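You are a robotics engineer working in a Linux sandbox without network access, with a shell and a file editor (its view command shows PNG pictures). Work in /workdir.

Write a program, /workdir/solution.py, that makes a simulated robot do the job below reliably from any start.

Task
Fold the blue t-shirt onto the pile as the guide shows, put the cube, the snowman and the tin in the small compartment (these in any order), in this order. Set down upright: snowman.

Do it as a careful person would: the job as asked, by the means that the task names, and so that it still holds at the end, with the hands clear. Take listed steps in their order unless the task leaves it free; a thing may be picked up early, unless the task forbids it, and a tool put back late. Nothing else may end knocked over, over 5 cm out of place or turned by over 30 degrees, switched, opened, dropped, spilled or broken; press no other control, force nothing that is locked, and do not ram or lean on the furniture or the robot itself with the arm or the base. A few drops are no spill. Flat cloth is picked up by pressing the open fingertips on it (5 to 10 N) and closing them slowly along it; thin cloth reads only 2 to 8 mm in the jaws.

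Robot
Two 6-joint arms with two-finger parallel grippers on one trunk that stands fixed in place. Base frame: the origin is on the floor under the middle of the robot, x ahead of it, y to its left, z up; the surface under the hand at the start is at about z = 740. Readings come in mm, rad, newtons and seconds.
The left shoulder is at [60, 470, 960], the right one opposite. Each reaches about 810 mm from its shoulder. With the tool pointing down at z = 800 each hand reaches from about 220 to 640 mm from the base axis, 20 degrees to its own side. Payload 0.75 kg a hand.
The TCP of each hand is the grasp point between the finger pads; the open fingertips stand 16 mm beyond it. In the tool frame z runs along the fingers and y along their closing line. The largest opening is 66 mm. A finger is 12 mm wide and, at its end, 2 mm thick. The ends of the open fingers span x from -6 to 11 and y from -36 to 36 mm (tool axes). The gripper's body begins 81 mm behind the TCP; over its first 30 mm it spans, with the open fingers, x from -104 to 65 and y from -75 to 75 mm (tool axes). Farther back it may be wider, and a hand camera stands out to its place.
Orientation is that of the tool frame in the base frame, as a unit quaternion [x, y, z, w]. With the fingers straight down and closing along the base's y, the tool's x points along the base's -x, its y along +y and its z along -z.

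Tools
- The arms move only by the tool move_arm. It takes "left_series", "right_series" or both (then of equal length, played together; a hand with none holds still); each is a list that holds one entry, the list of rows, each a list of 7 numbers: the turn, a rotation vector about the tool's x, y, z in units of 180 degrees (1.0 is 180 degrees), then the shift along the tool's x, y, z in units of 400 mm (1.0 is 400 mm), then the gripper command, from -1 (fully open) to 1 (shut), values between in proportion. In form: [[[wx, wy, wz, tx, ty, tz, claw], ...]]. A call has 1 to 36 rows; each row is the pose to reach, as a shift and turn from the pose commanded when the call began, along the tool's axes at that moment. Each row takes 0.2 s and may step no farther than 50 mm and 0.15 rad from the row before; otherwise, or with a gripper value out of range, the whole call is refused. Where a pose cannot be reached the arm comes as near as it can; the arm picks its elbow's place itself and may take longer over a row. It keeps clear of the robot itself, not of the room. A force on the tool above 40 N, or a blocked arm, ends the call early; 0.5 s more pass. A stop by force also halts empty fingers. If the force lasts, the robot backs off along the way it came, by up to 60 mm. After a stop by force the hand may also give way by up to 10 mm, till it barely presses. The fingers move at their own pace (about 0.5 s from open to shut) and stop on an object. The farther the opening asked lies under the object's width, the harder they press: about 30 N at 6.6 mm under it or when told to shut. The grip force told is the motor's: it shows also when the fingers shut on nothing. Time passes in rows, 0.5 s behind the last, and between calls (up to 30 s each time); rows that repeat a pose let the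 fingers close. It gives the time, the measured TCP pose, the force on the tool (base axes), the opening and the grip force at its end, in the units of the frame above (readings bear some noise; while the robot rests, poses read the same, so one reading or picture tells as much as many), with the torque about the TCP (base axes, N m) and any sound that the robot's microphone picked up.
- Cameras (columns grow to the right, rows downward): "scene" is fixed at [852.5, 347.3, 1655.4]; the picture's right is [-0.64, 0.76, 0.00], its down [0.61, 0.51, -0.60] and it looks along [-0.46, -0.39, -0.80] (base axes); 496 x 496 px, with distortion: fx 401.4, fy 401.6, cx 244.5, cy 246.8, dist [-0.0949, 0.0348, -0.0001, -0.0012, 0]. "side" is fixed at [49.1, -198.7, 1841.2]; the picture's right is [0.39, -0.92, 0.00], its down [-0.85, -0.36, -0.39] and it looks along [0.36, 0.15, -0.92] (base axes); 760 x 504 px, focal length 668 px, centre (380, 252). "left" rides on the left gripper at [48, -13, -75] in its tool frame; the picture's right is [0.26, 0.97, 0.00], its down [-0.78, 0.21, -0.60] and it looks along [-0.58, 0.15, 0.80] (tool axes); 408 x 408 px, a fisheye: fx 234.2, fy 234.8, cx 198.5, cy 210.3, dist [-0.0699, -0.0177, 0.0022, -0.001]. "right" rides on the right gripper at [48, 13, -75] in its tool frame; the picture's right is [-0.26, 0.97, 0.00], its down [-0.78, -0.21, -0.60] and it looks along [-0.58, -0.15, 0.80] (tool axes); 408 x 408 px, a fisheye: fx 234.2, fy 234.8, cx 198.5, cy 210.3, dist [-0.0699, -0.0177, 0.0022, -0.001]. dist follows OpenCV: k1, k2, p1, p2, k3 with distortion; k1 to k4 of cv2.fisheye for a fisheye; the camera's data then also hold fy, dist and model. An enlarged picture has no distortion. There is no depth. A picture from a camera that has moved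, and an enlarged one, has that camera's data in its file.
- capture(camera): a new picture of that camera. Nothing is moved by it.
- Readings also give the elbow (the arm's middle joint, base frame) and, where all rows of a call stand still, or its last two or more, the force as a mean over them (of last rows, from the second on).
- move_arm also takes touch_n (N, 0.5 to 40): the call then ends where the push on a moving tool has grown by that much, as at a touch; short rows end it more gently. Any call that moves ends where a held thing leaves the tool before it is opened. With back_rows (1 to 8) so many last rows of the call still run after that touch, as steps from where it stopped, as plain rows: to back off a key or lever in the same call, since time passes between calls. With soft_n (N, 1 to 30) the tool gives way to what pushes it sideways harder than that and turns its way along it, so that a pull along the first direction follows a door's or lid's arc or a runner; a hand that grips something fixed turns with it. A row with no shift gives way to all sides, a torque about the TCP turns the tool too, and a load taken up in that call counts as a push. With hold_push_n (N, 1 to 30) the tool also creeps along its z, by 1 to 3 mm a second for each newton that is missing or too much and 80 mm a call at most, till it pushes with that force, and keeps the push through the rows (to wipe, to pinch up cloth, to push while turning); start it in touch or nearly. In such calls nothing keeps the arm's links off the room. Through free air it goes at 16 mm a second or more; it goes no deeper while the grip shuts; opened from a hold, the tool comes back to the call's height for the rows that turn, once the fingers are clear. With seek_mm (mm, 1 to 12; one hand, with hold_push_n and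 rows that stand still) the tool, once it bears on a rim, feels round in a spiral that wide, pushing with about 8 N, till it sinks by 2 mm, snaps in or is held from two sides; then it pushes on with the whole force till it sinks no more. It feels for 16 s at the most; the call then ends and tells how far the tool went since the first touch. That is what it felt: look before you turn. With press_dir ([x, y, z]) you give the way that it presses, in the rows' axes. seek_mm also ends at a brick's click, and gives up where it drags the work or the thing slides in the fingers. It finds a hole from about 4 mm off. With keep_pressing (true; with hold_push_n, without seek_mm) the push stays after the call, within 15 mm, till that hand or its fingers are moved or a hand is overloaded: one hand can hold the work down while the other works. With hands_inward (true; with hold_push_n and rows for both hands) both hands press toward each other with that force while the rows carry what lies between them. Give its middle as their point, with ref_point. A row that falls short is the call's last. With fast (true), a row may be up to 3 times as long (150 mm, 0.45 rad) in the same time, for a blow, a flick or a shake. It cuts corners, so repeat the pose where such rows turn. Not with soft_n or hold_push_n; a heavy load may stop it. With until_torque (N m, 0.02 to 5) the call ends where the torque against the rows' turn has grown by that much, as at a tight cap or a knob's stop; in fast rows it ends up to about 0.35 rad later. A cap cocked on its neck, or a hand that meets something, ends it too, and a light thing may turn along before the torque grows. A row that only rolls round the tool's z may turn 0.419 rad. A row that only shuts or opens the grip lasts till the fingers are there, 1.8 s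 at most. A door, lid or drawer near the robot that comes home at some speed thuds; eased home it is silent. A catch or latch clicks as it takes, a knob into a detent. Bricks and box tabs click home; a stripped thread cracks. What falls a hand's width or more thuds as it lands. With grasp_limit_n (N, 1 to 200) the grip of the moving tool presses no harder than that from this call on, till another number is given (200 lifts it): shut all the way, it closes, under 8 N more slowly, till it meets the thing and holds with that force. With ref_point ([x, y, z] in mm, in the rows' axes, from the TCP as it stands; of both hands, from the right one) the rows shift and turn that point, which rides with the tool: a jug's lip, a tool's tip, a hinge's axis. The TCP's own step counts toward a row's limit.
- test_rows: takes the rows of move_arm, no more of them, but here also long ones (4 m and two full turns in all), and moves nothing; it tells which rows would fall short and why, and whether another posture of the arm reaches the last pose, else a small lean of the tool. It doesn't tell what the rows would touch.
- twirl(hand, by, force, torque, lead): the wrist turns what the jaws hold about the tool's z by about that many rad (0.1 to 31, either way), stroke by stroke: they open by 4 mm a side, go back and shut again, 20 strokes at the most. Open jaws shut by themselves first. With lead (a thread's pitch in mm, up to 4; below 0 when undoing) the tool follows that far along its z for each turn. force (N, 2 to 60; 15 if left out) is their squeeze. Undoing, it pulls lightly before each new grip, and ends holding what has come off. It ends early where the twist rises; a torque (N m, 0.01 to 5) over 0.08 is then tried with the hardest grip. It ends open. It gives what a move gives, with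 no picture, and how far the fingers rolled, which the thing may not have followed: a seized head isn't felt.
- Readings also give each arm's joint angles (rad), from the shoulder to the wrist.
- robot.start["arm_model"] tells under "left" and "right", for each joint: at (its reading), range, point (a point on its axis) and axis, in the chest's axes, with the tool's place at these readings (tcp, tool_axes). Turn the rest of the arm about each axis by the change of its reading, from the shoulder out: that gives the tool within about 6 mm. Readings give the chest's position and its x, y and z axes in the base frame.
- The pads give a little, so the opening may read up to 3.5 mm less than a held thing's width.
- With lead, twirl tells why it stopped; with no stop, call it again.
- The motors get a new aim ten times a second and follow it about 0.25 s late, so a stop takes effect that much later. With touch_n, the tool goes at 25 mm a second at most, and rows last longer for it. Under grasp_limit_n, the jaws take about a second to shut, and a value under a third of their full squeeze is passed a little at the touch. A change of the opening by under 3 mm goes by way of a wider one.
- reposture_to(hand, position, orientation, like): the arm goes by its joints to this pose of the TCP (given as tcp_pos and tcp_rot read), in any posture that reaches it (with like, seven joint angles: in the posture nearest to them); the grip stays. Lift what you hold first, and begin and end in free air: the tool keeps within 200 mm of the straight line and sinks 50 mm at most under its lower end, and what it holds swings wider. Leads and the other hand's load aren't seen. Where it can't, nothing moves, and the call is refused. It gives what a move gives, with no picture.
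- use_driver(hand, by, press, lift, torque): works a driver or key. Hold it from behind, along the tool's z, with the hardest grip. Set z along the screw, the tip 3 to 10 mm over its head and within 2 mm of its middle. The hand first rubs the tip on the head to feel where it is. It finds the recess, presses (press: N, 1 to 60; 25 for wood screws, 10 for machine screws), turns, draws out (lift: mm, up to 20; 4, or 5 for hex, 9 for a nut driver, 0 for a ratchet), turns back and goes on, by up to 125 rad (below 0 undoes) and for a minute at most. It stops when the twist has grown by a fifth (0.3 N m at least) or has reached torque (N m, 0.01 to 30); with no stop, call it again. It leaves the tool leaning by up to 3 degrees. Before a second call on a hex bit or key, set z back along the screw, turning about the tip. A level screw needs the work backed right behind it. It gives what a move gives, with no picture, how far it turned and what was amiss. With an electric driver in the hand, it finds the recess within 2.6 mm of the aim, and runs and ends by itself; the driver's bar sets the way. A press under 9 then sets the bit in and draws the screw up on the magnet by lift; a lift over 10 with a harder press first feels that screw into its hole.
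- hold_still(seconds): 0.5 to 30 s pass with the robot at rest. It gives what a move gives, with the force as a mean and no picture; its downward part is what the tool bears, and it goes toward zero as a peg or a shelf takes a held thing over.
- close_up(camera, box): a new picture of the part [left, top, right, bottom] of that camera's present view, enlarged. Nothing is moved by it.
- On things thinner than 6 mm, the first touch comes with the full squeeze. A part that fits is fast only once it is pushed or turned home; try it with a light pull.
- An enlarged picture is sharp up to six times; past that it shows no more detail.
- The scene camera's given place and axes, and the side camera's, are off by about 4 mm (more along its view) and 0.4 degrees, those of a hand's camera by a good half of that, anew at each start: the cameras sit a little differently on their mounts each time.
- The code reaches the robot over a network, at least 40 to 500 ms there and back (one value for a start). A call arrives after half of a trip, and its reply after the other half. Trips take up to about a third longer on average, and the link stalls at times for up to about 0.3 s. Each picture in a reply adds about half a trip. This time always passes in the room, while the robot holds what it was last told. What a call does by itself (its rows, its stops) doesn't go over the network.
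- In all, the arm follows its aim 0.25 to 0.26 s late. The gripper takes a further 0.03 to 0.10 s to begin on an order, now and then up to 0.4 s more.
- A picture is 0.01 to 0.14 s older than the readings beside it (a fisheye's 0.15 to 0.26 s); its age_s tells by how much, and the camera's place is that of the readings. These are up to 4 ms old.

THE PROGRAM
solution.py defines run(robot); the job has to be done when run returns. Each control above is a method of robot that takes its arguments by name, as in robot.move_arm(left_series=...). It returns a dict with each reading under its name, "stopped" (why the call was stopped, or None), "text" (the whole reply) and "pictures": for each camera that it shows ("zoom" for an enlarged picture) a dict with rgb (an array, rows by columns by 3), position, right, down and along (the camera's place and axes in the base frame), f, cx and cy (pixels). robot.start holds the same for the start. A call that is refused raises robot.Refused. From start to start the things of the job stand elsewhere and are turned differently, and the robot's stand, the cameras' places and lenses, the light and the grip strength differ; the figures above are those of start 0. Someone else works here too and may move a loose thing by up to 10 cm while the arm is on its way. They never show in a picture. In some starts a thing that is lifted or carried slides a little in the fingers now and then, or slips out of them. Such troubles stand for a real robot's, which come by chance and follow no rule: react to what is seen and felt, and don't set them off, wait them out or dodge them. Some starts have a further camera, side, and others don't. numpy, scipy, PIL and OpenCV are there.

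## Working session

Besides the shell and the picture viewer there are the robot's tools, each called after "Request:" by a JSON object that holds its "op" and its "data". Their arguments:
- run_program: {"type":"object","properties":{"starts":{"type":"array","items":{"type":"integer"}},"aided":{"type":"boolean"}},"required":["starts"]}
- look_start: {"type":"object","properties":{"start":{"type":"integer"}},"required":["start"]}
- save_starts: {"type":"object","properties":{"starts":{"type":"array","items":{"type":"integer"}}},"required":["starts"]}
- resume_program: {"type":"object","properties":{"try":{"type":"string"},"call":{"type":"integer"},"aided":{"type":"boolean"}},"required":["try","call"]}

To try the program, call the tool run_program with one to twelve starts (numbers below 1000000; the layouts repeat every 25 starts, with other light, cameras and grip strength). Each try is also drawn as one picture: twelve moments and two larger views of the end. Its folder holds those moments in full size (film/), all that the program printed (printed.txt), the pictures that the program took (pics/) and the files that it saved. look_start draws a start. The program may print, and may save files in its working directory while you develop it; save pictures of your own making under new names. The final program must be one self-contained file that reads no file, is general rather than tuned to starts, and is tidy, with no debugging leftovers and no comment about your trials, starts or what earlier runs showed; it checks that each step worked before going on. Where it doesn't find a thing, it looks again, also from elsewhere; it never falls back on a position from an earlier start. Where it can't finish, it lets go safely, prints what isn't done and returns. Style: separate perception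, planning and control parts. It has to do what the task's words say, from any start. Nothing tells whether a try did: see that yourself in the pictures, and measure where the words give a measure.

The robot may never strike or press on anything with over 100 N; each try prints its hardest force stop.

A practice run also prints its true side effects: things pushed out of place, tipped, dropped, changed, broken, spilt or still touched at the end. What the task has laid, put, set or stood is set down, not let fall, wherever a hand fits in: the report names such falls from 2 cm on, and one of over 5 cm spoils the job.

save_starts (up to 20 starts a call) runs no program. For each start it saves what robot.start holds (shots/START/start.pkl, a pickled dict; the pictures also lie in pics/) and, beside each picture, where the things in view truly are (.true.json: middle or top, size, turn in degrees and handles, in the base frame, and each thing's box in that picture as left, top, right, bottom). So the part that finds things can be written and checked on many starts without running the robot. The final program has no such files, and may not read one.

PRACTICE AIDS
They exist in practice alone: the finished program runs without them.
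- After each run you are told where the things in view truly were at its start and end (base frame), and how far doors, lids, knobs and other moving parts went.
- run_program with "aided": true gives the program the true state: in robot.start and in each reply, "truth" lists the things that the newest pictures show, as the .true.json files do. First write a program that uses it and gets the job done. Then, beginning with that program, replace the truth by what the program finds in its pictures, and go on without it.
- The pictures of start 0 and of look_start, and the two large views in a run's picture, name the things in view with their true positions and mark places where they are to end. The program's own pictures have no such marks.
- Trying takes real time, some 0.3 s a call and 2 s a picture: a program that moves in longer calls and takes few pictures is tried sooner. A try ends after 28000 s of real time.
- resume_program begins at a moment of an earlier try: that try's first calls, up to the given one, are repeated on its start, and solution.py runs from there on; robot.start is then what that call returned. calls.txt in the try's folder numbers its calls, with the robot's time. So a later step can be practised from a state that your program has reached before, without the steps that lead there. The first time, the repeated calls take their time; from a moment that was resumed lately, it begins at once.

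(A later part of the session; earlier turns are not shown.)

```bash
cd /workdir; cat src/e_plan0.py src/f_control.py
```

```text
# ======================================================================================================================
# Planning: postures
# ======================================================================================================================

ROW_SECONDS, ROW_EASY_TURN = 0.2, 0.135


class Step:
    """A waypoint of one hand. What is left out stays as it is; `press` is the force to bear on what lies below."""

    def __init__(self, position=None, rotation=None, opening=None, press=0.0, speed=230.0, seconds=0.0):
        self.position = None if position is None else np.array(position, float)
        self.rotation, self.opening, self.press, self.speed, self.seconds = rotation, opening, press, speed, seconds


def bearing(chain, position):
    """The heading from an arm's shoulder to a point."""
    return heading(np.asarray(position)[:2] - chain.shoulder[:2])


def posture_guess(chain, position, rotation):
    """Joint angles with the elbow up, near those for this pose."""
    toward, sense = bearing(chain, position), chain.axes[0, 2]
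    yaw = heading(-left_of(rotation[:2, 1]))
    return np.array([sense * np.radians(toward), 0.3, 1.6, 0.0, 1.1, -sense * np.radians(wrap(yaw - toward))])


def hidden_share(chain, q, eye, points):
    """The share of the points that an arm in this posture hides from the eye."""
    tip, rot, _, joints = chain.forward(q)
    body = tip - 125 * rot[:, 2]
    parts = [(joints[0] - 60 * UP, joints[1], 70), (joints[1], joints[2], 55), (joints[2], joints[4], 55),
             (joints[4], body, 70), (body, body - 50 * rot[:, 0], 90), (body, tip, 45)]
    rays = unit(points - eye)
    hidden = np.zeros(len(points), bool)
    for a, b, radius in parts:
        offsets = np.linspace(a, b, 8) - eye
        hidden |= ((offsets ** 2).sum(1) - (rays @ offsets.T) ** 2 < radius ** 2).any(1)
    return hidden.mean()


def rest_pose(chain, hand, eye, points):
    """A pose beside the work from which the arm hides the least of these points."""
    bearings = (0, 30, 60, 90, 115) if hand == "left" else (0, 20, 40)
    options = []
    for toward in bearings:
        for radius, z in ((250, 940), (430, 920)):
            position = at(chain.shoulder[:2] + radius * direction(toward), z)
            q = chain.inverse(position, tool(toward), posture_guess(chain, position, tool(toward)))
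            options.append((hidden_share(chain, q, eye, points) + abs(toward) * 2e-4, position, tool(toward)))
    return min(options, key=lambda option: option[0])[1:]


def clearance(arms, poses):
    """The room between the two arms at these poses, given by hand."""
    (a, a_radii), (b, b_radii) = [arms[hand].chain.balls(*poses[hand]) for hand in HANDS]
    return (np.linalg.norm(a[:, None] - b, axis=-1) - a_radii[:, None] - b_radii).min()


def kept_apart(arms, ways, room=14.0):
    """Tips the hands of two lists of Steps away from each other wherever they would come too close."""
    for pair in zip(*[ways[hand] for hand in HANDS]):
        axis = at(left_of(unit((pair[0].position - pair[1].position)[:2])), 0)
        for angle in np.radians(np.arange(0, 25, 1.0)):
            poses = {hand: (step.position, turn(SIDE[hand] * angle * axis) @ step.rotation)
                     for hand, step in zip(HANDS, pair)}
            if clearance(arms, poses) > room:
                break
        for hand, step in zip(HANDS, pair):
            step.rotation = poses[hand][1]
    return ways


def leaned(chain, position, rotation):
    """The rotation, pitched about its closing line just as far as the arm needs to reach the position."""
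    options = [rotation @ turn([0, np.radians(sense * lean), 0]) for lean in np.arange(0, 46, 2.5) for sense in (-1, 1)]
    strains = chain.strain(np.asarray(position, float), np.array(options)[:, :, 2])
    return options[np.maximum(strains, 0).argmin()]


def tilted(chain, position, yaw, lean=0.0):
    """The hand at this yaw, leaning away from its shoulder by as near to `lean` as the arm can."""
    toward = direction(bearing(chain, position))
    leans = np.radians(np.arange(-15.0, 80.0, 0.5))
    strains = chain.strain(np.asarray(position, float), np.c_[np.outer(np.sin(leans), toward), -np.cos(leans)])
    best = leans[(np.maximum(strains, 0) + 0.01 * np.abs(leans - np.radians(lean))).argmin()]
    return turn(-best * at(left_of(toward), 0)) @ tool(yaw)


def eased(chain, position, rotation):
    """The rotation, tipped toward or away from the shoulder just as far as the arm needs to reach the position."""
    axis = at(left_of(direction(bearing(chain, position))), 0)
    angles = np.radians([sense * angle for angle in np.arange(0, 50, 1.5) for sense in (-1, 1)])
    options = np.array([turn(angle * axis) @ rotation for angle in angles])
    return options[np.maximum(chain.strain(np.asarray(position, float), options[:, :, 2]), 0).argmin()]


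def reachable(chain, position, rotation, **more):
    """The Step to a pose; where tipping the hand is not enough to reach it, it lies a little nearer to the shoulder."""
    for nearer in range(0, 31, 3):
        place = position + nearer * unit(chain.shoulder - position) * (1, 1, 0)
        step = Step(place, eased(chain, place, rotation), **more)
        if chain.strain(place, step.rotation[:, 2]) <= 0 or norm(place - chain.shoulder) < 600:
            break
    return step


def yaw_of(rotation):
    """The yaw that a leaning hand has once it is set upright."""
    axis = np.cross(rotation[:, 2], -UP)
    return heading(-(turn(unit(axis) * np.arccos(np.clip(-rotation[2, 2], -1, 1))) @ rotation)[:, 0])


def lean_of(rotation):
    return float(np.degrees(np.arccos(np.clip(-rotation[2, 2], -1, 1))))


class Grip:
    """Where to take hold: the point, the heading to close along and how far that may be off, and the opening.

    With `scoop` the fingers slant toward that heading by so many degrees, with `pitch` across it. The hand goes on to
    `end` as it closes.
    """

    def __init__(self, point, closing, opening, slack=20.0, z=TABLE + 2, scoop=0.0, pitch=0.0, yaw=None):
        self.point, self.closing, self.opening = np.array(point[:2], float), closing, opening
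        self.slack, self.z, self.scoop, self.pitch, self.yaw = slack, z, scoop, pitch, yaw
        self.end, self.rotation = self.point, None

    @classmethod
    def on_edge(cls, edge, inward, bite, margin=7.0, **more):
        """One finger lands `bite` inside a cloth's edge and stays there while the other sweeps the edge up to it."""
        grip = cls(edge + (bite - margin) / 2 * inward, heading(inward), bite + margin, **more)
        grip.opening /= np.cos(np.radians(grip.scoop))
        grip.end = edge + (bite - 2) * inward
        return grip

    def deeper(self):
        """The same grip with a larger bite."""
        grip, inward = copy.copy(self), unit(self.end - self.point)
        grip.point, grip.end, grip.opening = self.point + 5 * inward, self.end + 9 * inward, self.opening + 8
        return grip

    def options(self, chain, guide):
        """Rotations of the hand for this grip, the best first, each with its cost."""
        position, options = at(self.point, self.z), []
        pitches = np.arange(-35.0, 46.0, 5.0)
        for offset in np.arange(-self.slack, self.slack + 1, 5.0):
            slant = turn(-np.radians(self.scoop) * at(direction(self.closing + offset + 90), 0))
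            for yaw in (self.closing + offset + 90, self.closing + offset - 90):
                if self.yaw is not None and abs(wrap(yaw - self.yaw)) > 90:
                    continue
                roll = abs(wrap(yaw - bearing(chain, position)))
                fingers = np.c_[np.outer(np.sin(np.radians(pitches)), direction(yaw)), -np.cos(np.radians(pitches))]
                for pitch, strain in zip(pitches, chain.strain(position, fingers @ slant.T)):
                    cost = 20 * max(strain, 0) + 0.4 * abs(pitch - self.pitch) + 0.5 * abs(offset) + 0.15 * roll
                    options.append((cost + 3 * max(0, roll - 120), yaw, pitch, slant))
        options.sort(key=lambda option: option[0])
        options = [(cost, slant @ tool(yaw, pitch)) for cost, yaw, pitch, slant in options[:150]]
        return [(cost + 3 * max(-guide.room(*chain.balls(position, rotation)), 0), rotation)
                for cost, rotation in options]


def orient_grips(arms, grips, guide):
    """Gives each Grip its rotation, such that two hands stay clear of each other. Returns the cost."""
    options = {hand: grip.options(arms[hand].chain, guide) for hand, grip in grips.items()}
    if len(grips) == 1:
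        (hand, grip), = grips.items()
        cost, grip.rotation = min(options[hand], key=lambda option: option[0])
        return cost
    balls = {hand: [arms[hand].chain.balls(at(grips[hand].end, grips[hand].z), rotation) for _, rotation in choice]
             for hand, choice in options.items()}
    left, right = [np.array([centres for centres, _ in balls[hand]], np.float32) for hand in HANDS]
    radii = balls["left"][0][1]
    rooms = np.array([(np.linalg.norm(one[:, None] - right[:, None], axis=-1) - radii[:, None] - radii).min((1, 2))
                      for one in left])
    costs = np.add.outer(*[[cost for cost, _ in options[hand]] for hand in HANDS]) + 8 * np.maximum(18 - rooms, 0)
    for hand, index in zip(HANDS, np.unravel_index(costs.argmin(), costs.shape)):
        grips[hand].rotation = options[hand][index][1]
    return costs.min()


def glide_steps(arms, ways, speed, lean):
    """One Step a row for each hand along its way, a list of (position, yaw); the hands lean as their reach asks."""
    count = max(map(len, ways.values()))
    marks = np.linspace(0, count, 12 * count + 1)
    poses, cost = {}, np.full(len(marks) - 1, 1e-6)
    for hand, way in ways.items():
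        arm = arms[hand]
        knots = np.array([[*arm.position, yaw_of(arm.rotation)]] + [[*position, yaw] for position, yaw in way])
        toward = np.array([bearing(arm.chain, knot) for knot in knots])
        knots[:, 3] = toward + wrap(knots[:, 3] - toward)
        path = np.array([np.interp(marks, np.arange(len(knots)), column) for column in knots.T]).T
        shifts = np.linalg.norm(np.diff(path[:, :3], axis=0), axis=1)
        rotations = [tilted(arm.chain, point[:3], point[3], lean) for point in path]
        mismatch = turn_vector(rotations[0].T @ arm.rotation)
        fading = np.clip(1 - np.r_[0, np.cumsum(shifts + 1e-3)] / min(90.0, shifts.sum() + 1e-3), 0, 1)
        rotations = [rotation @ turn(share * mismatch) for rotation, share in zip(rotations, fading)]
        turns = np.array([norm(turn_vector(a.T @ b)) for a, b in zip(rotations, rotations[1:])])
        cost = np.maximum(cost, np.maximum(shifts / (speed * ROW_SECONDS), turns / ROW_EASY_TURN))
        poses[hand] = path[:, :3], rotations
    clock = np.r_[0, np.cumsum(cost)]
    ticks = np.interp(np.linspace(0, clock[-1], int(np.ceil(clock[-1])) + 1)[1:], clock, np.arange(len(marks)))
    steps = {hand: [] for hand in ways}
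    for tick in ticks:
        k = min(int(tick), len(marks) - 2)
        for hand, (path, rotations) in poses.items():
            rotation = rotations[k] @ turn((tick - k) * turn_vector(rotations[k].T @ rotations[k + 1]))
            steps[hand].append(Step(path[k] + (tick - k) * (path[k + 1] - path[k]), rotation))
    return steps


def view_pose(chain, target, height, closest=150.0, guide=None):
    """A pose from which the hand's camera looks down on the target, past the fingers, as steeply as it can."""
    toward = bearing(chain, target)
    for back in np.arange(closest, 600, 10.0):
        eye = at(np.asarray(target)[:2] - back * direction(toward), TABLE + height)
        rotation = tool(toward, np.degrees(np.arctan2(back, height)) - 5)
        position = eye - rotation @ (48, 0, -91)
        clear = guide is None or guide.room(*chain.balls(position, rotation)) > 15
        if clear and chain.strain(position, rotation[:, 2]) < -8:
            break
    return position, rotation


def calibration_poses(chain, hand):
    """Varied poses low over the table, from which the hand's camera sees bare wood."""
    poses = []
    for x, y, z, twist, pitch in ((400, 230, 900, 0, 0), (320, 190, 880, -65, 0), (480, 170, 890, 10, 30),
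                                  (430, 110, 880, 70, 0), (330, 0, 880, -40, 25), (470, 40, 890, 20, 35),
                                  (380, 90, 870, -70, 10), (520, 260, 890, 55, 15)):
        position = np.array([x, SIDE[hand] * y, z], float)
        rotation = tool(bearing(chain, position) + SIDE[hand] * twist, pitch)
        poses.append((position, leaned(chain, position, rotation)))
    return poses


# ======================================================================================================================
# Control
# ======================================================================================================================

class Arm:
    """Turns true poses of one hand into commands, making up for the sag and the friction of its soft joints."""

    FRICTION = np.radians([0.17, 0.74, 0.58, 0.08, 0.15, 0.46])
    COMPLIANCE = np.array([2.5, 2.0, 4.5, 40.0, 25.0, 40.0]) * 1e-3
    DROOP = np.radians([0.0, 0.2, -0.4, 0.0, 0.0, 0.0])
    REVERSAL = np.radians(0.15)

    def __init__(self, name, start):
        self.name = name
        self.chain = Chain(start["arm_model"][name], np.array(start["chest position"]))
        self.read(start)
        self.calibration = Calibration(self.chain, self.q, Picture(start["pictures"][name]))
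        self.opening, self.least_gap, self.synced = self.gap, None, False
        self.restart()

    def read(self, reply):
        self.q = np.array(reply[self.name + "_joint angles"])[Chain.JOINTS]
        self.gap = reply[self.name + "_opening"]
        self.force = np.array(reply[self.name + "_wrist_force"])

    def sag(self, q):
        return self.DROOP + self.COMPLIANCE * self.chain.weight_torques(q)

    def restart(self):
        """Takes the present readings for the aim, when the last command is not known."""
        self.aim_q, self.sliding, self.trim, self.press = self.q.copy(), np.zeros(6), np.zeros(6), 0.0
        self.position, self.rotation = self.pose()
        self.command = self.chain.forward(self.q - self.sag(self.q))[:2]

    def pose(self):
        return self.calibration.pose(self.q)

    def aim(self, position, rotation, press):
        """The command that takes the hand on to this pose."""
        q = self.calibration.readings(position, rotation, self.aim_q)
        self.sliding = np.clip(self.sliding + (q - self.aim_q) / self.REVERSAL, -1, 1)
        self.aim_q, self.position, self.rotation, self.press = q, position, rotation, press
        lead = self.FRICTION * self.sliding - self.sag(q) + self.trim
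        if press:
            lead -= self.COMPLIANCE * self.chain.jacobian(q)[2][2] * press / 1000
        return self.chain.forward(q + lead)[:2]

    def row(self, command, opening):
        (tip, rot), (new_tip, new_rot) = self.command, command
        shift = (new_tip - TIP * new_rot[:, 2] - tip + TIP * rot[:, 2]) @ rot
        claw = np.clip(1 - 2 * opening / OPEN, -1, 1)
        return [float(v) for v in (*turn_vector(rot.T @ new_rot) / np.pi, *shift / 400, claw)]


class Rig:
    """Both arms and the cameras."""

    ROW_SHIFT, ROW_TURN, CALL_ROWS = 49.0, 0.147, 36

    def __init__(self, robot):
        self.robot = robot
        self.arms = {hand: Arm(hand, robot.start) for hand in HANDS}
        self.scene = Picture(robot.start["pictures"]["scene"])
        self.hand_cameras = {hand: Picture(robot.start["pictures"][hand]) for hand in HANDS}
        self.table, self.wood, self.guide = TableMap(), {}, None

    def note(self, reply):
        for arm in self.arms.values():
            arm.read(reply)
        return reply

    def wait(self, seconds=0.5):
        self.note(self.robot.hold_still(seconds=seconds))

    def swing(self, hand, position, rotation):
        """Goes by the joints to a pose in free air. After it the arm's command is known exactly."""
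        arm = self.arms[hand]
        q = arm.calibration.readings(np.array(position, float), rotation, posture_guess(arm.chain, position, rotation))
        tip, rot = arm.chain.forward(q - arm.sag(q))[:2]
        self.note(self.robot.reposture_to(hand=hand, position=(tip - TIP * rot[:, 2]).tolist(),
                                          orientation=Rotation.from_matrix(rot).as_quat().tolist(),
                                          like=np.insert(q, 2, 0.0).tolist()))
        arm.restart()
        arm.command, arm.synced = (tip, rot), True

    def move(self, ease=True, **steps):
        """Plays one Step or a list of them for each hand named; the hands pass their n-th steps together."""
        steps = {hand: way if isinstance(way, list) else [way] for hand, way in steps.items()}
        count = max(map(len, steps.values()))
        rows = []
        for k in range(count):
            now = {hand: way[k] if k < len(way) else Step(press=way[-1].press) for hand, way in steps.items()}
            rows += self.interpolate(now, ease and k == count - 1)
        while rows:
            rows = self.within_limits(rows)
            rows = rows[self.play(rows[:self.CALL_ROWS]):]

    def travel(self, **steps):
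        """Takes empty hands to a Step each: together, or one after the other where they would come too close."""
        def crowding(order):
            poses, total = {hand: (arm.position, arm.rotation) for hand, arm in self.arms.items()}, 0.0
            for group in order:
                starts = dict(poses)
                for u in np.linspace(0.1, 1, 10):
                    for hand in group:
                        (position, rotation), step = starts[hand], steps[hand]
                        poses[hand] = (position + u * (step.position - position),
                                       rotation @ turn(u * turn_vector(rotation.T @ step.rotation)))
                    total = max(total, 30 - clearance(self.arms, poses))
            return total + 3 * len(order)

        hands = list(steps)
        for group in min([hands], [[hand] for hand in hands], [[hand] for hand in hands[::-1]], key=crowding):
            self.move(**{hand: steps[hand] for hand in group})

    def glide(self, speed=225.0, lean=0.0, then=(), **ways):
        """Takes hands smoothly through lists of (position, yaw) and then through Steps; they lean to keep apart."""
        options = []
        for more in (0, 10, 20, 30, 40):
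            steps = glide_steps(self.arms, ways, speed, lean + more)
            options.append((self.least_room(steps), steps))
            if options[-1][0] > 12:
                break
        steps = max(options, key=lambda option: option[0])[1]
        self.move(not then, **{hand: way + list(then) for hand, way in steps.items()})

    def least_room(self, steps):
        rooms = []
        for row in zip(*steps.values()):
            poses = {hand: (arm.position, arm.rotation) for hand, arm in self.arms.items()}
            poses.update({hand: (step.position, step.rotation) for hand, step in zip(steps, row)})
            rooms.append(clearance(self.arms, poses))
        return min(rooms)

    def interpolate(self, steps, ease):
        spans, count = {}, 1.0
        for hand, step in steps.items():
            arm = self.arms[hand]
            shift = np.zeros(3) if step.position is None else step.position - arm.position
            twist = np.zeros(3) if step.rotation is None else turn_vector(arm.rotation.T @ step.rotation)
            opening = arm.opening if step.opening is None else step.opening
            spans[hand] = arm.position, shift, arm.rotation, twist, arm.opening, opening, arm.press, step.press
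            count = max(count, norm(shift) / step.speed / ROW_SECONDS, norm(twist) / ROW_EASY_TURN,
                        step.seconds / ROW_SECONDS)
        count = int(np.ceil(count - 0.05))
        shares = list(np.arange(1, count + 1) / count)
        if ease and max(norm(span[1]) + 200 * norm(span[3]) for span in spans.values()) > 12 * count:
            shares.insert(-1, 1 - 0.25 / count)
        rows = []
        for u in shares:
            rows.append({})
            for hand, (position, shift, rotation, twist, open_from, open_to, press_from, press_to) in spans.items():
                arm = self.arms[hand]
                arm.opening = open_from + u * (open_to - open_from)
                press = press_from + u * (press_to - press_from)
                rows[-1][hand] = arm.aim(position + u * shift, rotation @ turn(u * twist), press), arm.opening
        return rows

    def within_limits(self, rows):
        """Splits the rows that step farther than the robot allows."""
        last, result = {hand: self.arms[hand].command for hand in rows[0]}, []
        for row in rows:
            moves, parts = {}, 1
            for hand, ((tip, rot), _) in row.items():
                moves[hand] = tip - last[hand][0], turn_vector(last[hand][1].T @ rot)
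                shift = moves[hand][0] - TIP * (rot[:, 2] - last[hand][1][:, 2])
                parts = max(parts, norm(shift) / self.ROW_SHIFT, norm(moves[hand][1]) / self.ROW_TURN)
            parts = int(np.ceil(parts))
            for u in np.arange(1, parts + 1) / parts:
                result.append({hand: ((last[hand][0] + u * shift, last[hand][1] @ turn(u * twist)), row[hand][1])
                               for hand, (shift, twist) in moves.items()})
            last = {hand: row[hand][0] for hand in row}
        return result

    def play(self, rows):
        """Sends rows to the robot and tells how many it got through."""
        arms = [self.arms[hand] for hand in rows[0]]
        reply = self.note(self.robot.move_arm(
            **{arm.name + "_series": [[arm.row(*row[arm.name]) for row in rows]] for arm in arms}))
        stopped, short = reply["stopped"], re.search(r".*short by.*", reply["text"])
        for arm in arms:
            arm.command = arm.chain.forward(arm.q)[:2] if stopped else rows[-1][arm.name][0]
            arm.synced &= not (stopped or short)
        lost = [arm for arm in self.arms.values() if arm.least_gap is not None and arm.gap < arm.least_gap]
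        shifted = re.search(r"row (\d+).*left the tool", stopped or "")
        if not lost and not short and (shifted or not stopped):
            return max(1, int(shifted.group(1))) if shifted else len(rows)
        self.wait()
        for arm in arms:
            command = arm.command
            arm.restart()
            arm.command = arm.command if short else command
        for arm in lost:
            arm.least_gap = None
        raise Halted(f"the {lost[0].name} hand lost its hold" if lost else stopped or short.group(0))

    def trim(self, *hands):
        """At rest in free air: lets the next commands make up for what the hand is still off its aim."""
        for hand in hands:
            arm = self.arms[hand]
            arm.trim = arm.trim + arm.aim_q - arm.q

    def hand_picture(self, hand, box=None):
        """A picture from a hand at rest, with the camera's true pose."""
        reply = self.robot.close_up(camera=hand, box=box) if box else self.robot.capture(camera=hand)
        picture = Picture(reply["pictures"]["zoom" if box else hand], self.wood.get(hand))
        picture.position, picture.axes = self.arms[hand].calibration.camera(self.arms[hand].q)
        return picture

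    def learn_wood(self, camera, pictures):
        """Notes the tint that bare wood has to a camera."""
        image, seen = Grid((300, 600), (-150, 450), 2.0).view(pictures, TABLE)
        self.wood[camera] = wood_tint(tints(image), seen)[:2]
        for picture in pictures:
            picture.wood = self.wood[camera]

    def scene_pictures(self, points, tile):
        """Enlarged scene pictures, each of at most `tile` pixels of the whole view, that cover these points."""
        size = np.array(self.scene.rgb.shape[1::-1])
        pixels = np.clip(self.scene.project(points), 0, size - 1)
        low, high = pixels.min(0), pixels.max(0)
        counts = np.maximum(np.ceil((high - low) / tile), 1).astype(int)
        span = max(((high - low) / counts).max(), 40)
        pictures = []
        for cell in np.ndindex(*counts):
            centre = low + (np.array(cell) + 0.5) * (high - low) / counts
            if (np.abs(pixels - centre) <= span / 2 + 1).all(1).any():
                box = np.r_[np.maximum(centre - 0.53 * span, 0), np.minimum(centre + 0.53 * span + 1, size)]
                reply = self.robot.close_up(camera="scene", box=[int(v) for v in box])
                pictures.append(Picture(reply["pictures"]["zoom"], self.wood.get("scene")))
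        return pictures


class Halted(Trouble):
    """A move that ended early."""
```

```bash
cd /workdir; cat dev/dbg.py dev/y_common.py dev/z_smooth.py dev/v18.py dev/sheet.py dev/t1.py dev/ed.py; cat src/g_setup.py
```

```text
# ---- development helpers
import pickle, time, sys, os, traceback
T0=time.time()
class Spy:
    def __init__(s,robot):
        s.r=robot; s.start=robot.start; s.Refused=robot.Refused; s.truth=robot.start.get('truth'); s.n=0; s.t=robot.start.get('time_s',0); s.last=robot.start; s.things={}
        for t in s.truth or []: s.things[t['name']]=t
    def __getattr__(s,name):
        f=getattr(s.r,name)
        def call(**k):
            s.n+=1; r=f(**k); s.t=r.get('time_s',s.t)
            if 'time_s' in r: s.last=r
            for t in r.get('truth') or []: s.things[t['name']]=t
            return r
        return call
def r1(v): return np.round(np.asarray(v,float),1).tolist()
def r0(v): return np.round(np.asarray(v,float)).astype(int).tolist()
def log(rig,tag,*hands):
    s=f"[{rig.robot.n} t={rig.robot.t} real={time.time()-T0:.0f}] {tag}"
    for h in hands:
        a=rig.arms[h]; p,R=a.pose(); s+=f" | {h[0]} aim={r0(a.position)} d={r1(p-a.position)} rot={r1(np.degrees(turn_vector(R@a.rotation.T)))} F={r0(a.force)} gap={a.gap} q={r0(np.degrees(a.q))}"
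    note(s)
def keep(name,obj): pickle.dump(obj,open(name+'.pkl','wb'))
def save(name,im): cv2.imwrite(name+'.jpg',np.ascontiguousarray(im[...,::-1]) if im.ndim==3 else im,[1,92])
def note(*a):
    with open('log.txt','a') as f: print(*a,file=f)
def truth_shirt(rig):
    t=rig.robot.things.get('blue baby t-shirt')
    return '' if not t else f"hem={r0(t['own_corners'][:2])} sl={r0(t['own_corners'][2:])} neck={r0(t['neck'])} open={t.get('lies_open')} top={t.get('top_z')}"
def scene_shot(rig,name,c,rad):
    for cam in ('scene','side'):
        if cam not in rig.fixed: continue
        P=rig.fixed[cam]; c=np.array(c,float); u=P.project(c); k=P.focal[0]*rad/norm(c-P.position); H,W=P.rgb.shape[:2]
        try:
            r=rig.robot.close_up(camera=cam,box=[int(v) for v in (max(0,u[0]-k),max(0,u[1]-k),min(W,u[0]+k),min(H,u[1]+k))])
            im=r['pictures']['zoom']['rgb']; o=(im.shape[1]-im.shape[0])//2; save(f'{name}_{cam}',bright(im[:,o:o+im.shape[0]]))
        except Exception as e: note('no shot',e)
def bright(im): return np.clip(im*(215/np.percentile(im,97)),0,255).astype(np.uint8)
def begin(robot):
    import re
    number=int(re.search(r'start(\d+)',os.getcwd()).group(1)); f=f'/workdir/cache/start{number}.pkl'; spy=Spy(robot)
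    resumed='arm_model' not in robot.start or robot.start.get('time_s',0)>0
    if resumed: spy.start=pickle.load(open(f,'rb'))
    else: pickle.dump(dict(robot.start),open(f,'wb'))
    fixed={c:Picture(p) for c,p in spy.start['pictures'].items() if c in('scene','side')}
    rig=Rig(spy); rig.fixed=fixed; rig.number=number; rig.resumed=resumed
    if resumed:
        rig.wait()
        for a in rig.arms.values(): a.opening=a.gap
    return rig
def T(rig):
    t=rig.robot.things['blue baby t-shirt']; c=np.array(t['own_corners'])[:,:2]
    return dict(h1=c[0],h2=c[1],s1=c[2],s2=c[3],neck=np.array(t['neck'][:2]))
# dev harness for the Job
def hook(owner,name,after=None,before=None):
    f=owner[name] if isinstance(owner,dict) else getattr(owner,name)
    def g(*a,**k):
        if before: before(*a,**k)
        try: r=f(*a,**k)
        except Exception as e:
            if not getattr(e,'noted',0): 
                e.noted=1; note(f'!! {name}:',repr(e)[:200]); S['bad']=S.get('bad',0)+1
                if S['bad']>S.get('most',5) or S.get('tops',0)>S.get('most_tops',13): raise RuntimeError('too many troubles')
            raise
        if after: after(r,*a,**k)
        return r
    if isinstance(owner,dict): owner[name]=g
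    else: setattr(owner,name,g)
G=globals(); S=dict(n=0)
def pics(V): return [[dict(p.__dict__) for p in v] for v in V]
def tag(name): S['n']+=1; S['tag']=f"{S['n']:02d}{name}"; return S['tag']
def looked(V,rig,centre,radius,height=420.,hands=HANDS,tiles=2):
    if S.get('tops',0)>S.get('most_tops',14): raise RuntimeError('too many rounds')
    S['V']=V; S['look']=(np.array(centre),radius,height,hands); S['k']=S.get('k',0)+1
    keep(f"look{S['k']:03d}",dict(V=pics(V),look=S['look'],things=dict(rig.robot.things),offset=rig.arms['left'].calibration.x[9:12]))
hook(G,'look_down',looked)
def flat_view(name,z,V=None,c=None,rad=None):
    g=Grid.around(S['look'][0] if c is None else c,rad or S['look'][1],1.0); save(name,bright(g.view((V or S['V'])[-1],z)[0]))
def shirt_seen(s,sight,z=TABLE+4):
    S['tops']=S.get('tops',0)+1; name=f"top{S['tops']-1}"; flat_view(name,z); log(sight.rig,f"{name} look{S['k']} area={len(s.points)} "+truth_shirt(sight.rig))
hook(Sight,'see_shirt',shirt_seen)
hook(Sight,'__init__',lambda r,s,rig: note('edge',s.edge,'near',r0(s.near),'guide',r0([*rig.guide.origin,rig.guide.angle]),'offset',r0(rig.arms['left'].calibration.x[9:12])))
def tr(rig,name):
    t=rig.robot.things.get(name); return t and (r0(t['centre']),t.get('yaw'),t.get('tilt'))
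hook(Sight,'see_hamper',lambda H,s,*a,**k: log(s.rig,f"hamper look{S['k']} {r0([*H.origin,H.angle])} c={H.contrast:.2f} true={tr(s.rig,'brown gift hamper')}"))
hook(Sight,'best_sighting',lambda t,s,kind,p,c,r,*a,**k: t.score>0.3 and note(f"  {kind.name} look{S['k']} r={r:.0f} {r0([*t.xy,t.angle])} s={t.score:.2f} true={tr(s.rig,kind.name)}"))
hook(G,'pinch',lambda r,rig,grips,*a,**k: log(rig,'pinch '+' '.join(f"yaw{yaw_of(g.rotation):.0f}/lean{lean_of(g.rotation):.0f}" for g in grips.values()),*grips))
hook(G,'stretch',lambda r,rig,*a: log(rig,f'stretch {r:.0f}'))
hook(G,'pick_up',lambda r,rig,p: log(rig,f'picked {p.thing.kind.name}','left'),lambda rig,p: note(f"plan {p.thing.kind.name} cost={p.cost:.0f} lean={lean_of(p.take[1]):.0f} yaw={yaw_of(p.take[1]):.0f}->{yaw_of(p.put[1]):.0f} goal={r0(p.goal)}"))
hook(G,'set_down',lambda r,rig,p: log(rig,'set'))
hook(G,'slide_hamper',lambda r,rig,H,poses: log(rig,f'slid {r0(poses[-1])}'))
hook(G,'trailing_corner',lambda r,s: note('trailing',r0(r[0]),r[1]))
def dragged(s,job,twist): S['drags']=S.get('drags',0)+1; flat_view(f"drag{S['drags']-1}",745)
hook(Job,'drag_out',dragged)
hook(Shirt,'square_end',lambda r,s,*a: note('hem',r and (r0([*s.frame.origin,s.frame.angle,s.width,s.length]),[len(s.sleeve(i)) for i in (1,-1)],s.print_shows)))
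for n_ in ('bring_to_middle','lay_by_sleeves','lay_by_shoulders','fold','see_packet','park','load','turn_hamper','move_hamper','free_hands'): hook(Job,n_,before=(lambda n_: lambda job,*a: log(job.rig,n_))(n_))
hook(Rig,'play')
def main(robot,body):
    rig=begin(robot); job=Job(rig)
    try: body(job)
    except Exception: note(traceback.format_exc())
    log(rig,'end')
def pile_frame(job):
    H=job.sight.hamper; return Frame(H.world(*job.pile[0]),H.angle+job.pile[1])
def low_view(rig,hand,name,c,z):
    arm=rig.arms[hand]; toward=bearing(arm.chain,c); stand_by(rig,'left' if hand=='right' else 'right')
    for back in range(200,330,10):
        eye=at(np.array(c[:2])-back*direction(toward),z+125); rot=tool(toward,np.degrees(np.arctan2(back,125))-18); p=eye-rot@(48,0,-91)
        if arm.chain.strain(p,rot[:,2])<0: break
    else: eye=at(np.array(c[:2])-200*direction(toward),z+150); rot=eased(arm.chain,eye,tool(toward,25)); p=eye-rot@(48,0,-91); rot=eased(arm.chain,p,rot)
    rig.travel(**{hand:Step(p,rot,OPEN)}); rig.wait(); ring=np.array([at(c[:2]+115*direction(a),z) for a in range(0,360,20)])
    save(name,bright(hand_views(rig,hand,ring)[0].rgb))
def measure(job,name):
    rig=job.rig; P=pile_frame(job); V=look_down(rig,P.origin,170,380); flat_view(name,795,V,P.origin,130); g=Grid.around(P.origin,140)
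    B=Folded(g.where(filled(largest(footprint(g,V,792)))),P.angle); T=rig.robot.things; t=T['blue baby t-shirt']; teal=T['folded teal baby t-shirt']
    F=Frame(teal['centre'],teal['yaw']+90); note(name,'look',S['k'],'blue',r0([*P.local(B.frame.origin),B.frame.angle-P.angle,B.length,B.width]),'top',t['top_z'],'corners',r0(F.local(np.array(t['corners']))),'neck',r0(F.local(t['neck'])))
    low_view(rig,'left',name+'_low',P.origin,795)
def smooth(job):
    rig=job.rig; measure(job,'pile0'); P=pile_frame(job); mode=rig.number%2
    for hand in HANDS:
        arm=rig.arms[hand]; steps=[]; stand_by(rig,'left' if hand=='right' else 'right')
        for u in (-48,0,48):
            p=P.world(u,-SIDE[hand]*24); rot=eased(arm.chain,at(p,800),leaned(arm.chain,at(p,800),tool(P.angle-180)))
            a,b=(56,56) if mode==0 else (10,66)
            steps+=[Step(at(p,845),rot,a),Step(at(p,789+3*mode),speed=110),Step(opening=b,seconds=0.3+0.4*mode),Step(at(p,845),speed=200)]
        rig.travel(**{hand:steps[0]}); rig.move(**{hand:steps[1:]})
    note('smooth mode',mode); measure(job,'pile1')
Job.smooth=smooth
def laid(r,rig,*a): scene_shot(rig,'t_laid',at((rig.arms['left'].position+rig.arms['right'].position)/2,800),170)
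def body(job):
    v=job.rig.number%3; Carry.BITE,Carry.SCOOP,Carry.SPREAD=[(28.,30.,0.),(22.,36.,0.),(24.,30.,5.)][v]; note('carry variant',v)
    job.do()
    for h in HANDS: stand_by(job.rig,h)
    job.sight.see_hamper(with_shirt=True); flat_view('final',770)
def run(robot): main(robot,body)
import sys; exec(open('dev/t1.py').read())
D=pickle.load(open('cache/shirts.pkl','rb'))
def mk(d):
    s=Shirt.__new__(Shirt); Shape.__init__(s,d['points'].astype(float),Frame(d['points'].mean(0),0)); s.outline=evenly(d['outline']); s.print_shows=d['print_shows']; s.width=s.length=None; return s
if __name__=='__main__':
  cells=[]
  for key,d in D.items():
    if key[0] not in sys.argv[1].split(',') or len(d['points'])<44000: continue
    s=mk(d); hem=s.square_end((222,278),range(0,360,2))
    if hem and s.length>318 and min(len(s.sleeve(i)) for i in (1,-1))>2600: continue
    if np.ptp(s.points[:,1])<260: continue
    im=np.full((170,170,3),235,np.uint8); px=lambda p:tuple(int(v) for v in (85-p[1]*0.31,85-(p[0]-440)*0.31))
    cv2.fillPoly(im,[np.array([px(p) for p in s.outline])],(200,160,110) if not s.print_shows else (170,200,170))
    for lo,up in s.cuffs(): cv2.circle(im,px(lo),3,(0,140,0),-1); cv2.circle(im,px(up),3,(0,140,0),1)
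    c=s.collar()
    if c:
        for p in s.on_outline(c[0],c[1],c[0]-112,c[1]+112): cv2.circle(im,px(p),3,(0,0,255),-1)
    cv2.drawMarker(im,px(d['truth']['neck']),(0,0,0),cv2.MARKER_TILTED_CROSS,6)
    cv2.putText(im,f"{key[0][1:]}:{key[1]}:{key[2][3:]} {'H%d'%s.frame.angle if hem else ''}",(2,10),0,0.38,(0,0,0),1); cells.append(im)
  while len(cells)%10: cells.append(cells[0]*0)
  cv2.imwrite('tmp/m.png',np.vstack([np.hstack(cells[i:i+10]) for i in range(0,len(cells),10)]))
import sys,cv2,numpy as np,os
# usage: sheet.py run cell starts(,) names(,)  -> tmp/m.png ; double views are cut to their right half
run,cell=sys.argv[1],int(sys.argv[2]); rows=[]
for s in sys.argv[3].split(','):
    row=[]
    for n in sys.argv[4].split(','):
        f=f'runs/{run}_start{s}/{n}.jpg'; im=cv2.imread(f) if os.path.exists(f) else np.zeros((9,9,3),np.uint8)
        if im.shape[1]==2*im.shape[0]: im=im[:,im.shape[0]:]
        k=cell/max(im.shape[:2]); im=cv2.resize(im,None,fx=k,fy=k,interpolation=cv2.INTER_AREA if k<1 else cv2.INTER_CUBIC); c=np.zeros((cell,cell,3),np.uint8); c[:im.shape[0],:im.shape[1]]=im[:cell,:cell]
        for col,w in (((0,0,0),3),((0,255,255),1)): cv2.putText(c,f'{s}:{n}',(4,14),0,0.45,col,w)
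        row.append(c)
    rows.append(np.hstack(row))
per=int(sys.argv[5]) if len(sys.argv)>5 else 1
while len(rows)%per: rows.append(rows[0]*0)
cv2.imwrite(sys.argv[6] if len(sys.argv)>6 else 'tmp/m.png',np.vstack([np.hstack(rows[i:i+per]) for i in range(0,len(rows),per)]))
import glob
for f in sorted(glob.glob('src/*.py'))+['dev/dbg.py']: exec(open(f).read())
def P_(d):
    p=Picture.__new__(Picture); p.__dict__.update(d); return p
def V_(d):
    V=[[P_(p) for p in v] for v in d['V']]
    for v in V:
        if getattr(v[0],'wood',None) is None:
            im,seen=Grid((300,600),(-150,450),2.0).view(v,TABLE); w=wood_tint(tints(im),seen)[:2]
            for p in v: p.wood=w
    return V
def sub(f,a,b,n=1):
    s=open('/workdir/'+f).read(); assert a in s,(f,a); open('/workdir/'+f,'w').write(s.replace(a,b,n))
def between(f,a,b,new):
    s=open('/workdir/'+f).read(); i=s.index(a); j=s.index(b,i+1) if b else len(s); open('/workdir/'+f,'w').write(s[:i]+new+s[j:])
# ======================================================================================================================
# The job: getting to know the table and the arms
# ======================================================================================================================

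def table_points(x_range, y_range, pitch):
    return Grid(x_range, y_range, pitch).points(TABLE).reshape(-1, 3)


def rest(rig, hand):
    """Takes a hand out of the scene camera's view of the work."""
    work = table_points((250, 700), (-550, 450), 40)
    rig.swing(hand, *rest_pose(rig.arms[hand].chain, hand, rig.scene.position, work))


def map_table(rig):
    for hand in HANDS:
        rest(rig, hand)
    pictures = rig.scene_pictures(table_points((180, 820), (-620, 680), 20), 110)
    rig.table.add(pictures)
    rig.learn_wood("scene", pictures)
    return pictures


def calibrate(rig, hand):
    """Shows the hand's camera the table from varied poses, and learns from that how the arm's readings are off."""
    arm = rig.arms[hand]
    poses = calibration_poses(arm.chain, hand)
    rig.swing(hand, poses[0][0] + 50 * UP, poses[0][1])
    pictures = []
    for position, rotation in poses:
        rig.move(**{hand: Step(position, rotation)})
        rig.wait()
        first = len(arm.calibration.sightings) < 2
        pictures.append(rig.hand_picture(hand))
        sighting = rig.table.locate(pictures[-1], (35, 12, 4) if first else (10, 4))
        if sighting:
            arm.calibration.learn(arm.q, *sighting)
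            arm.position, arm.rotation = arm.calibration.pose(arm.aim_q)
    rig.learn_wood(hand, pictures)
    if len(arm.calibration.sightings) < 4:
        raise Trouble(f"the {hand} hand's camera does not find its place over the table")


def hand_views(rig, hand, points, tiles=(1, 1)):
    """Enlarged pictures from a hand at rest, in columns and rows, that cover these points as far as it sees them."""
    whole = rig.hand_cameras[hand]
    whole.position, whole.axes = rig.arms[hand].calibration.camera(rig.arms[hand].q)
    size, overlap = np.array(whole.rgb.shape[1::-1]), 3 if tiles[1] == 1 else 16
    pixels = np.clip(whole.project(points), 8, size - 8)
    low, span = pixels.min(0), np.ptp(pixels, axis=0) / tiles
    boxes = [np.r_[np.maximum(low + cell * span - overlap, 0), np.minimum(low + (cell + 1) * span + overlap, size)]
             for cell in map(np.array, np.ndindex(*tiles))]
    return [rig.hand_picture(hand, [int(v) for v in box]) for box in boxes]


def look_down(rig, centre, radius, height=420.0, hands=HANDS, tiles=(1, 1)):
    """Empty hands look down at a part of the table. Gives each one's pictures."""
    closest = 170 if len(hands) > 1 else 0
    poses = {hand: view_pose(rig.arms[hand].chain, centre, height, closest, rig.guide) for hand in hands}
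    for hand, arm in rig.arms.items():
        if hand not in hands and arm.least_gap is None and SIDE[hand] * arm.position[1] < 300:
            stand_by(rig, hand)
    rig.travel(**{hand: Step(*pose, OPEN) for hand, pose in poses.items()})
    for hand in hands:
        if not rig.arms[hand].synced:
            rig.swing(hand, *poses[hand])
    rig.wait()
    ring = np.array([at(centre[:2] + radius * direction(a), TABLE) for a in range(0, 360, 20)])
    return [hand_views(rig, hand, ring, tiles) for hand in hands]
```

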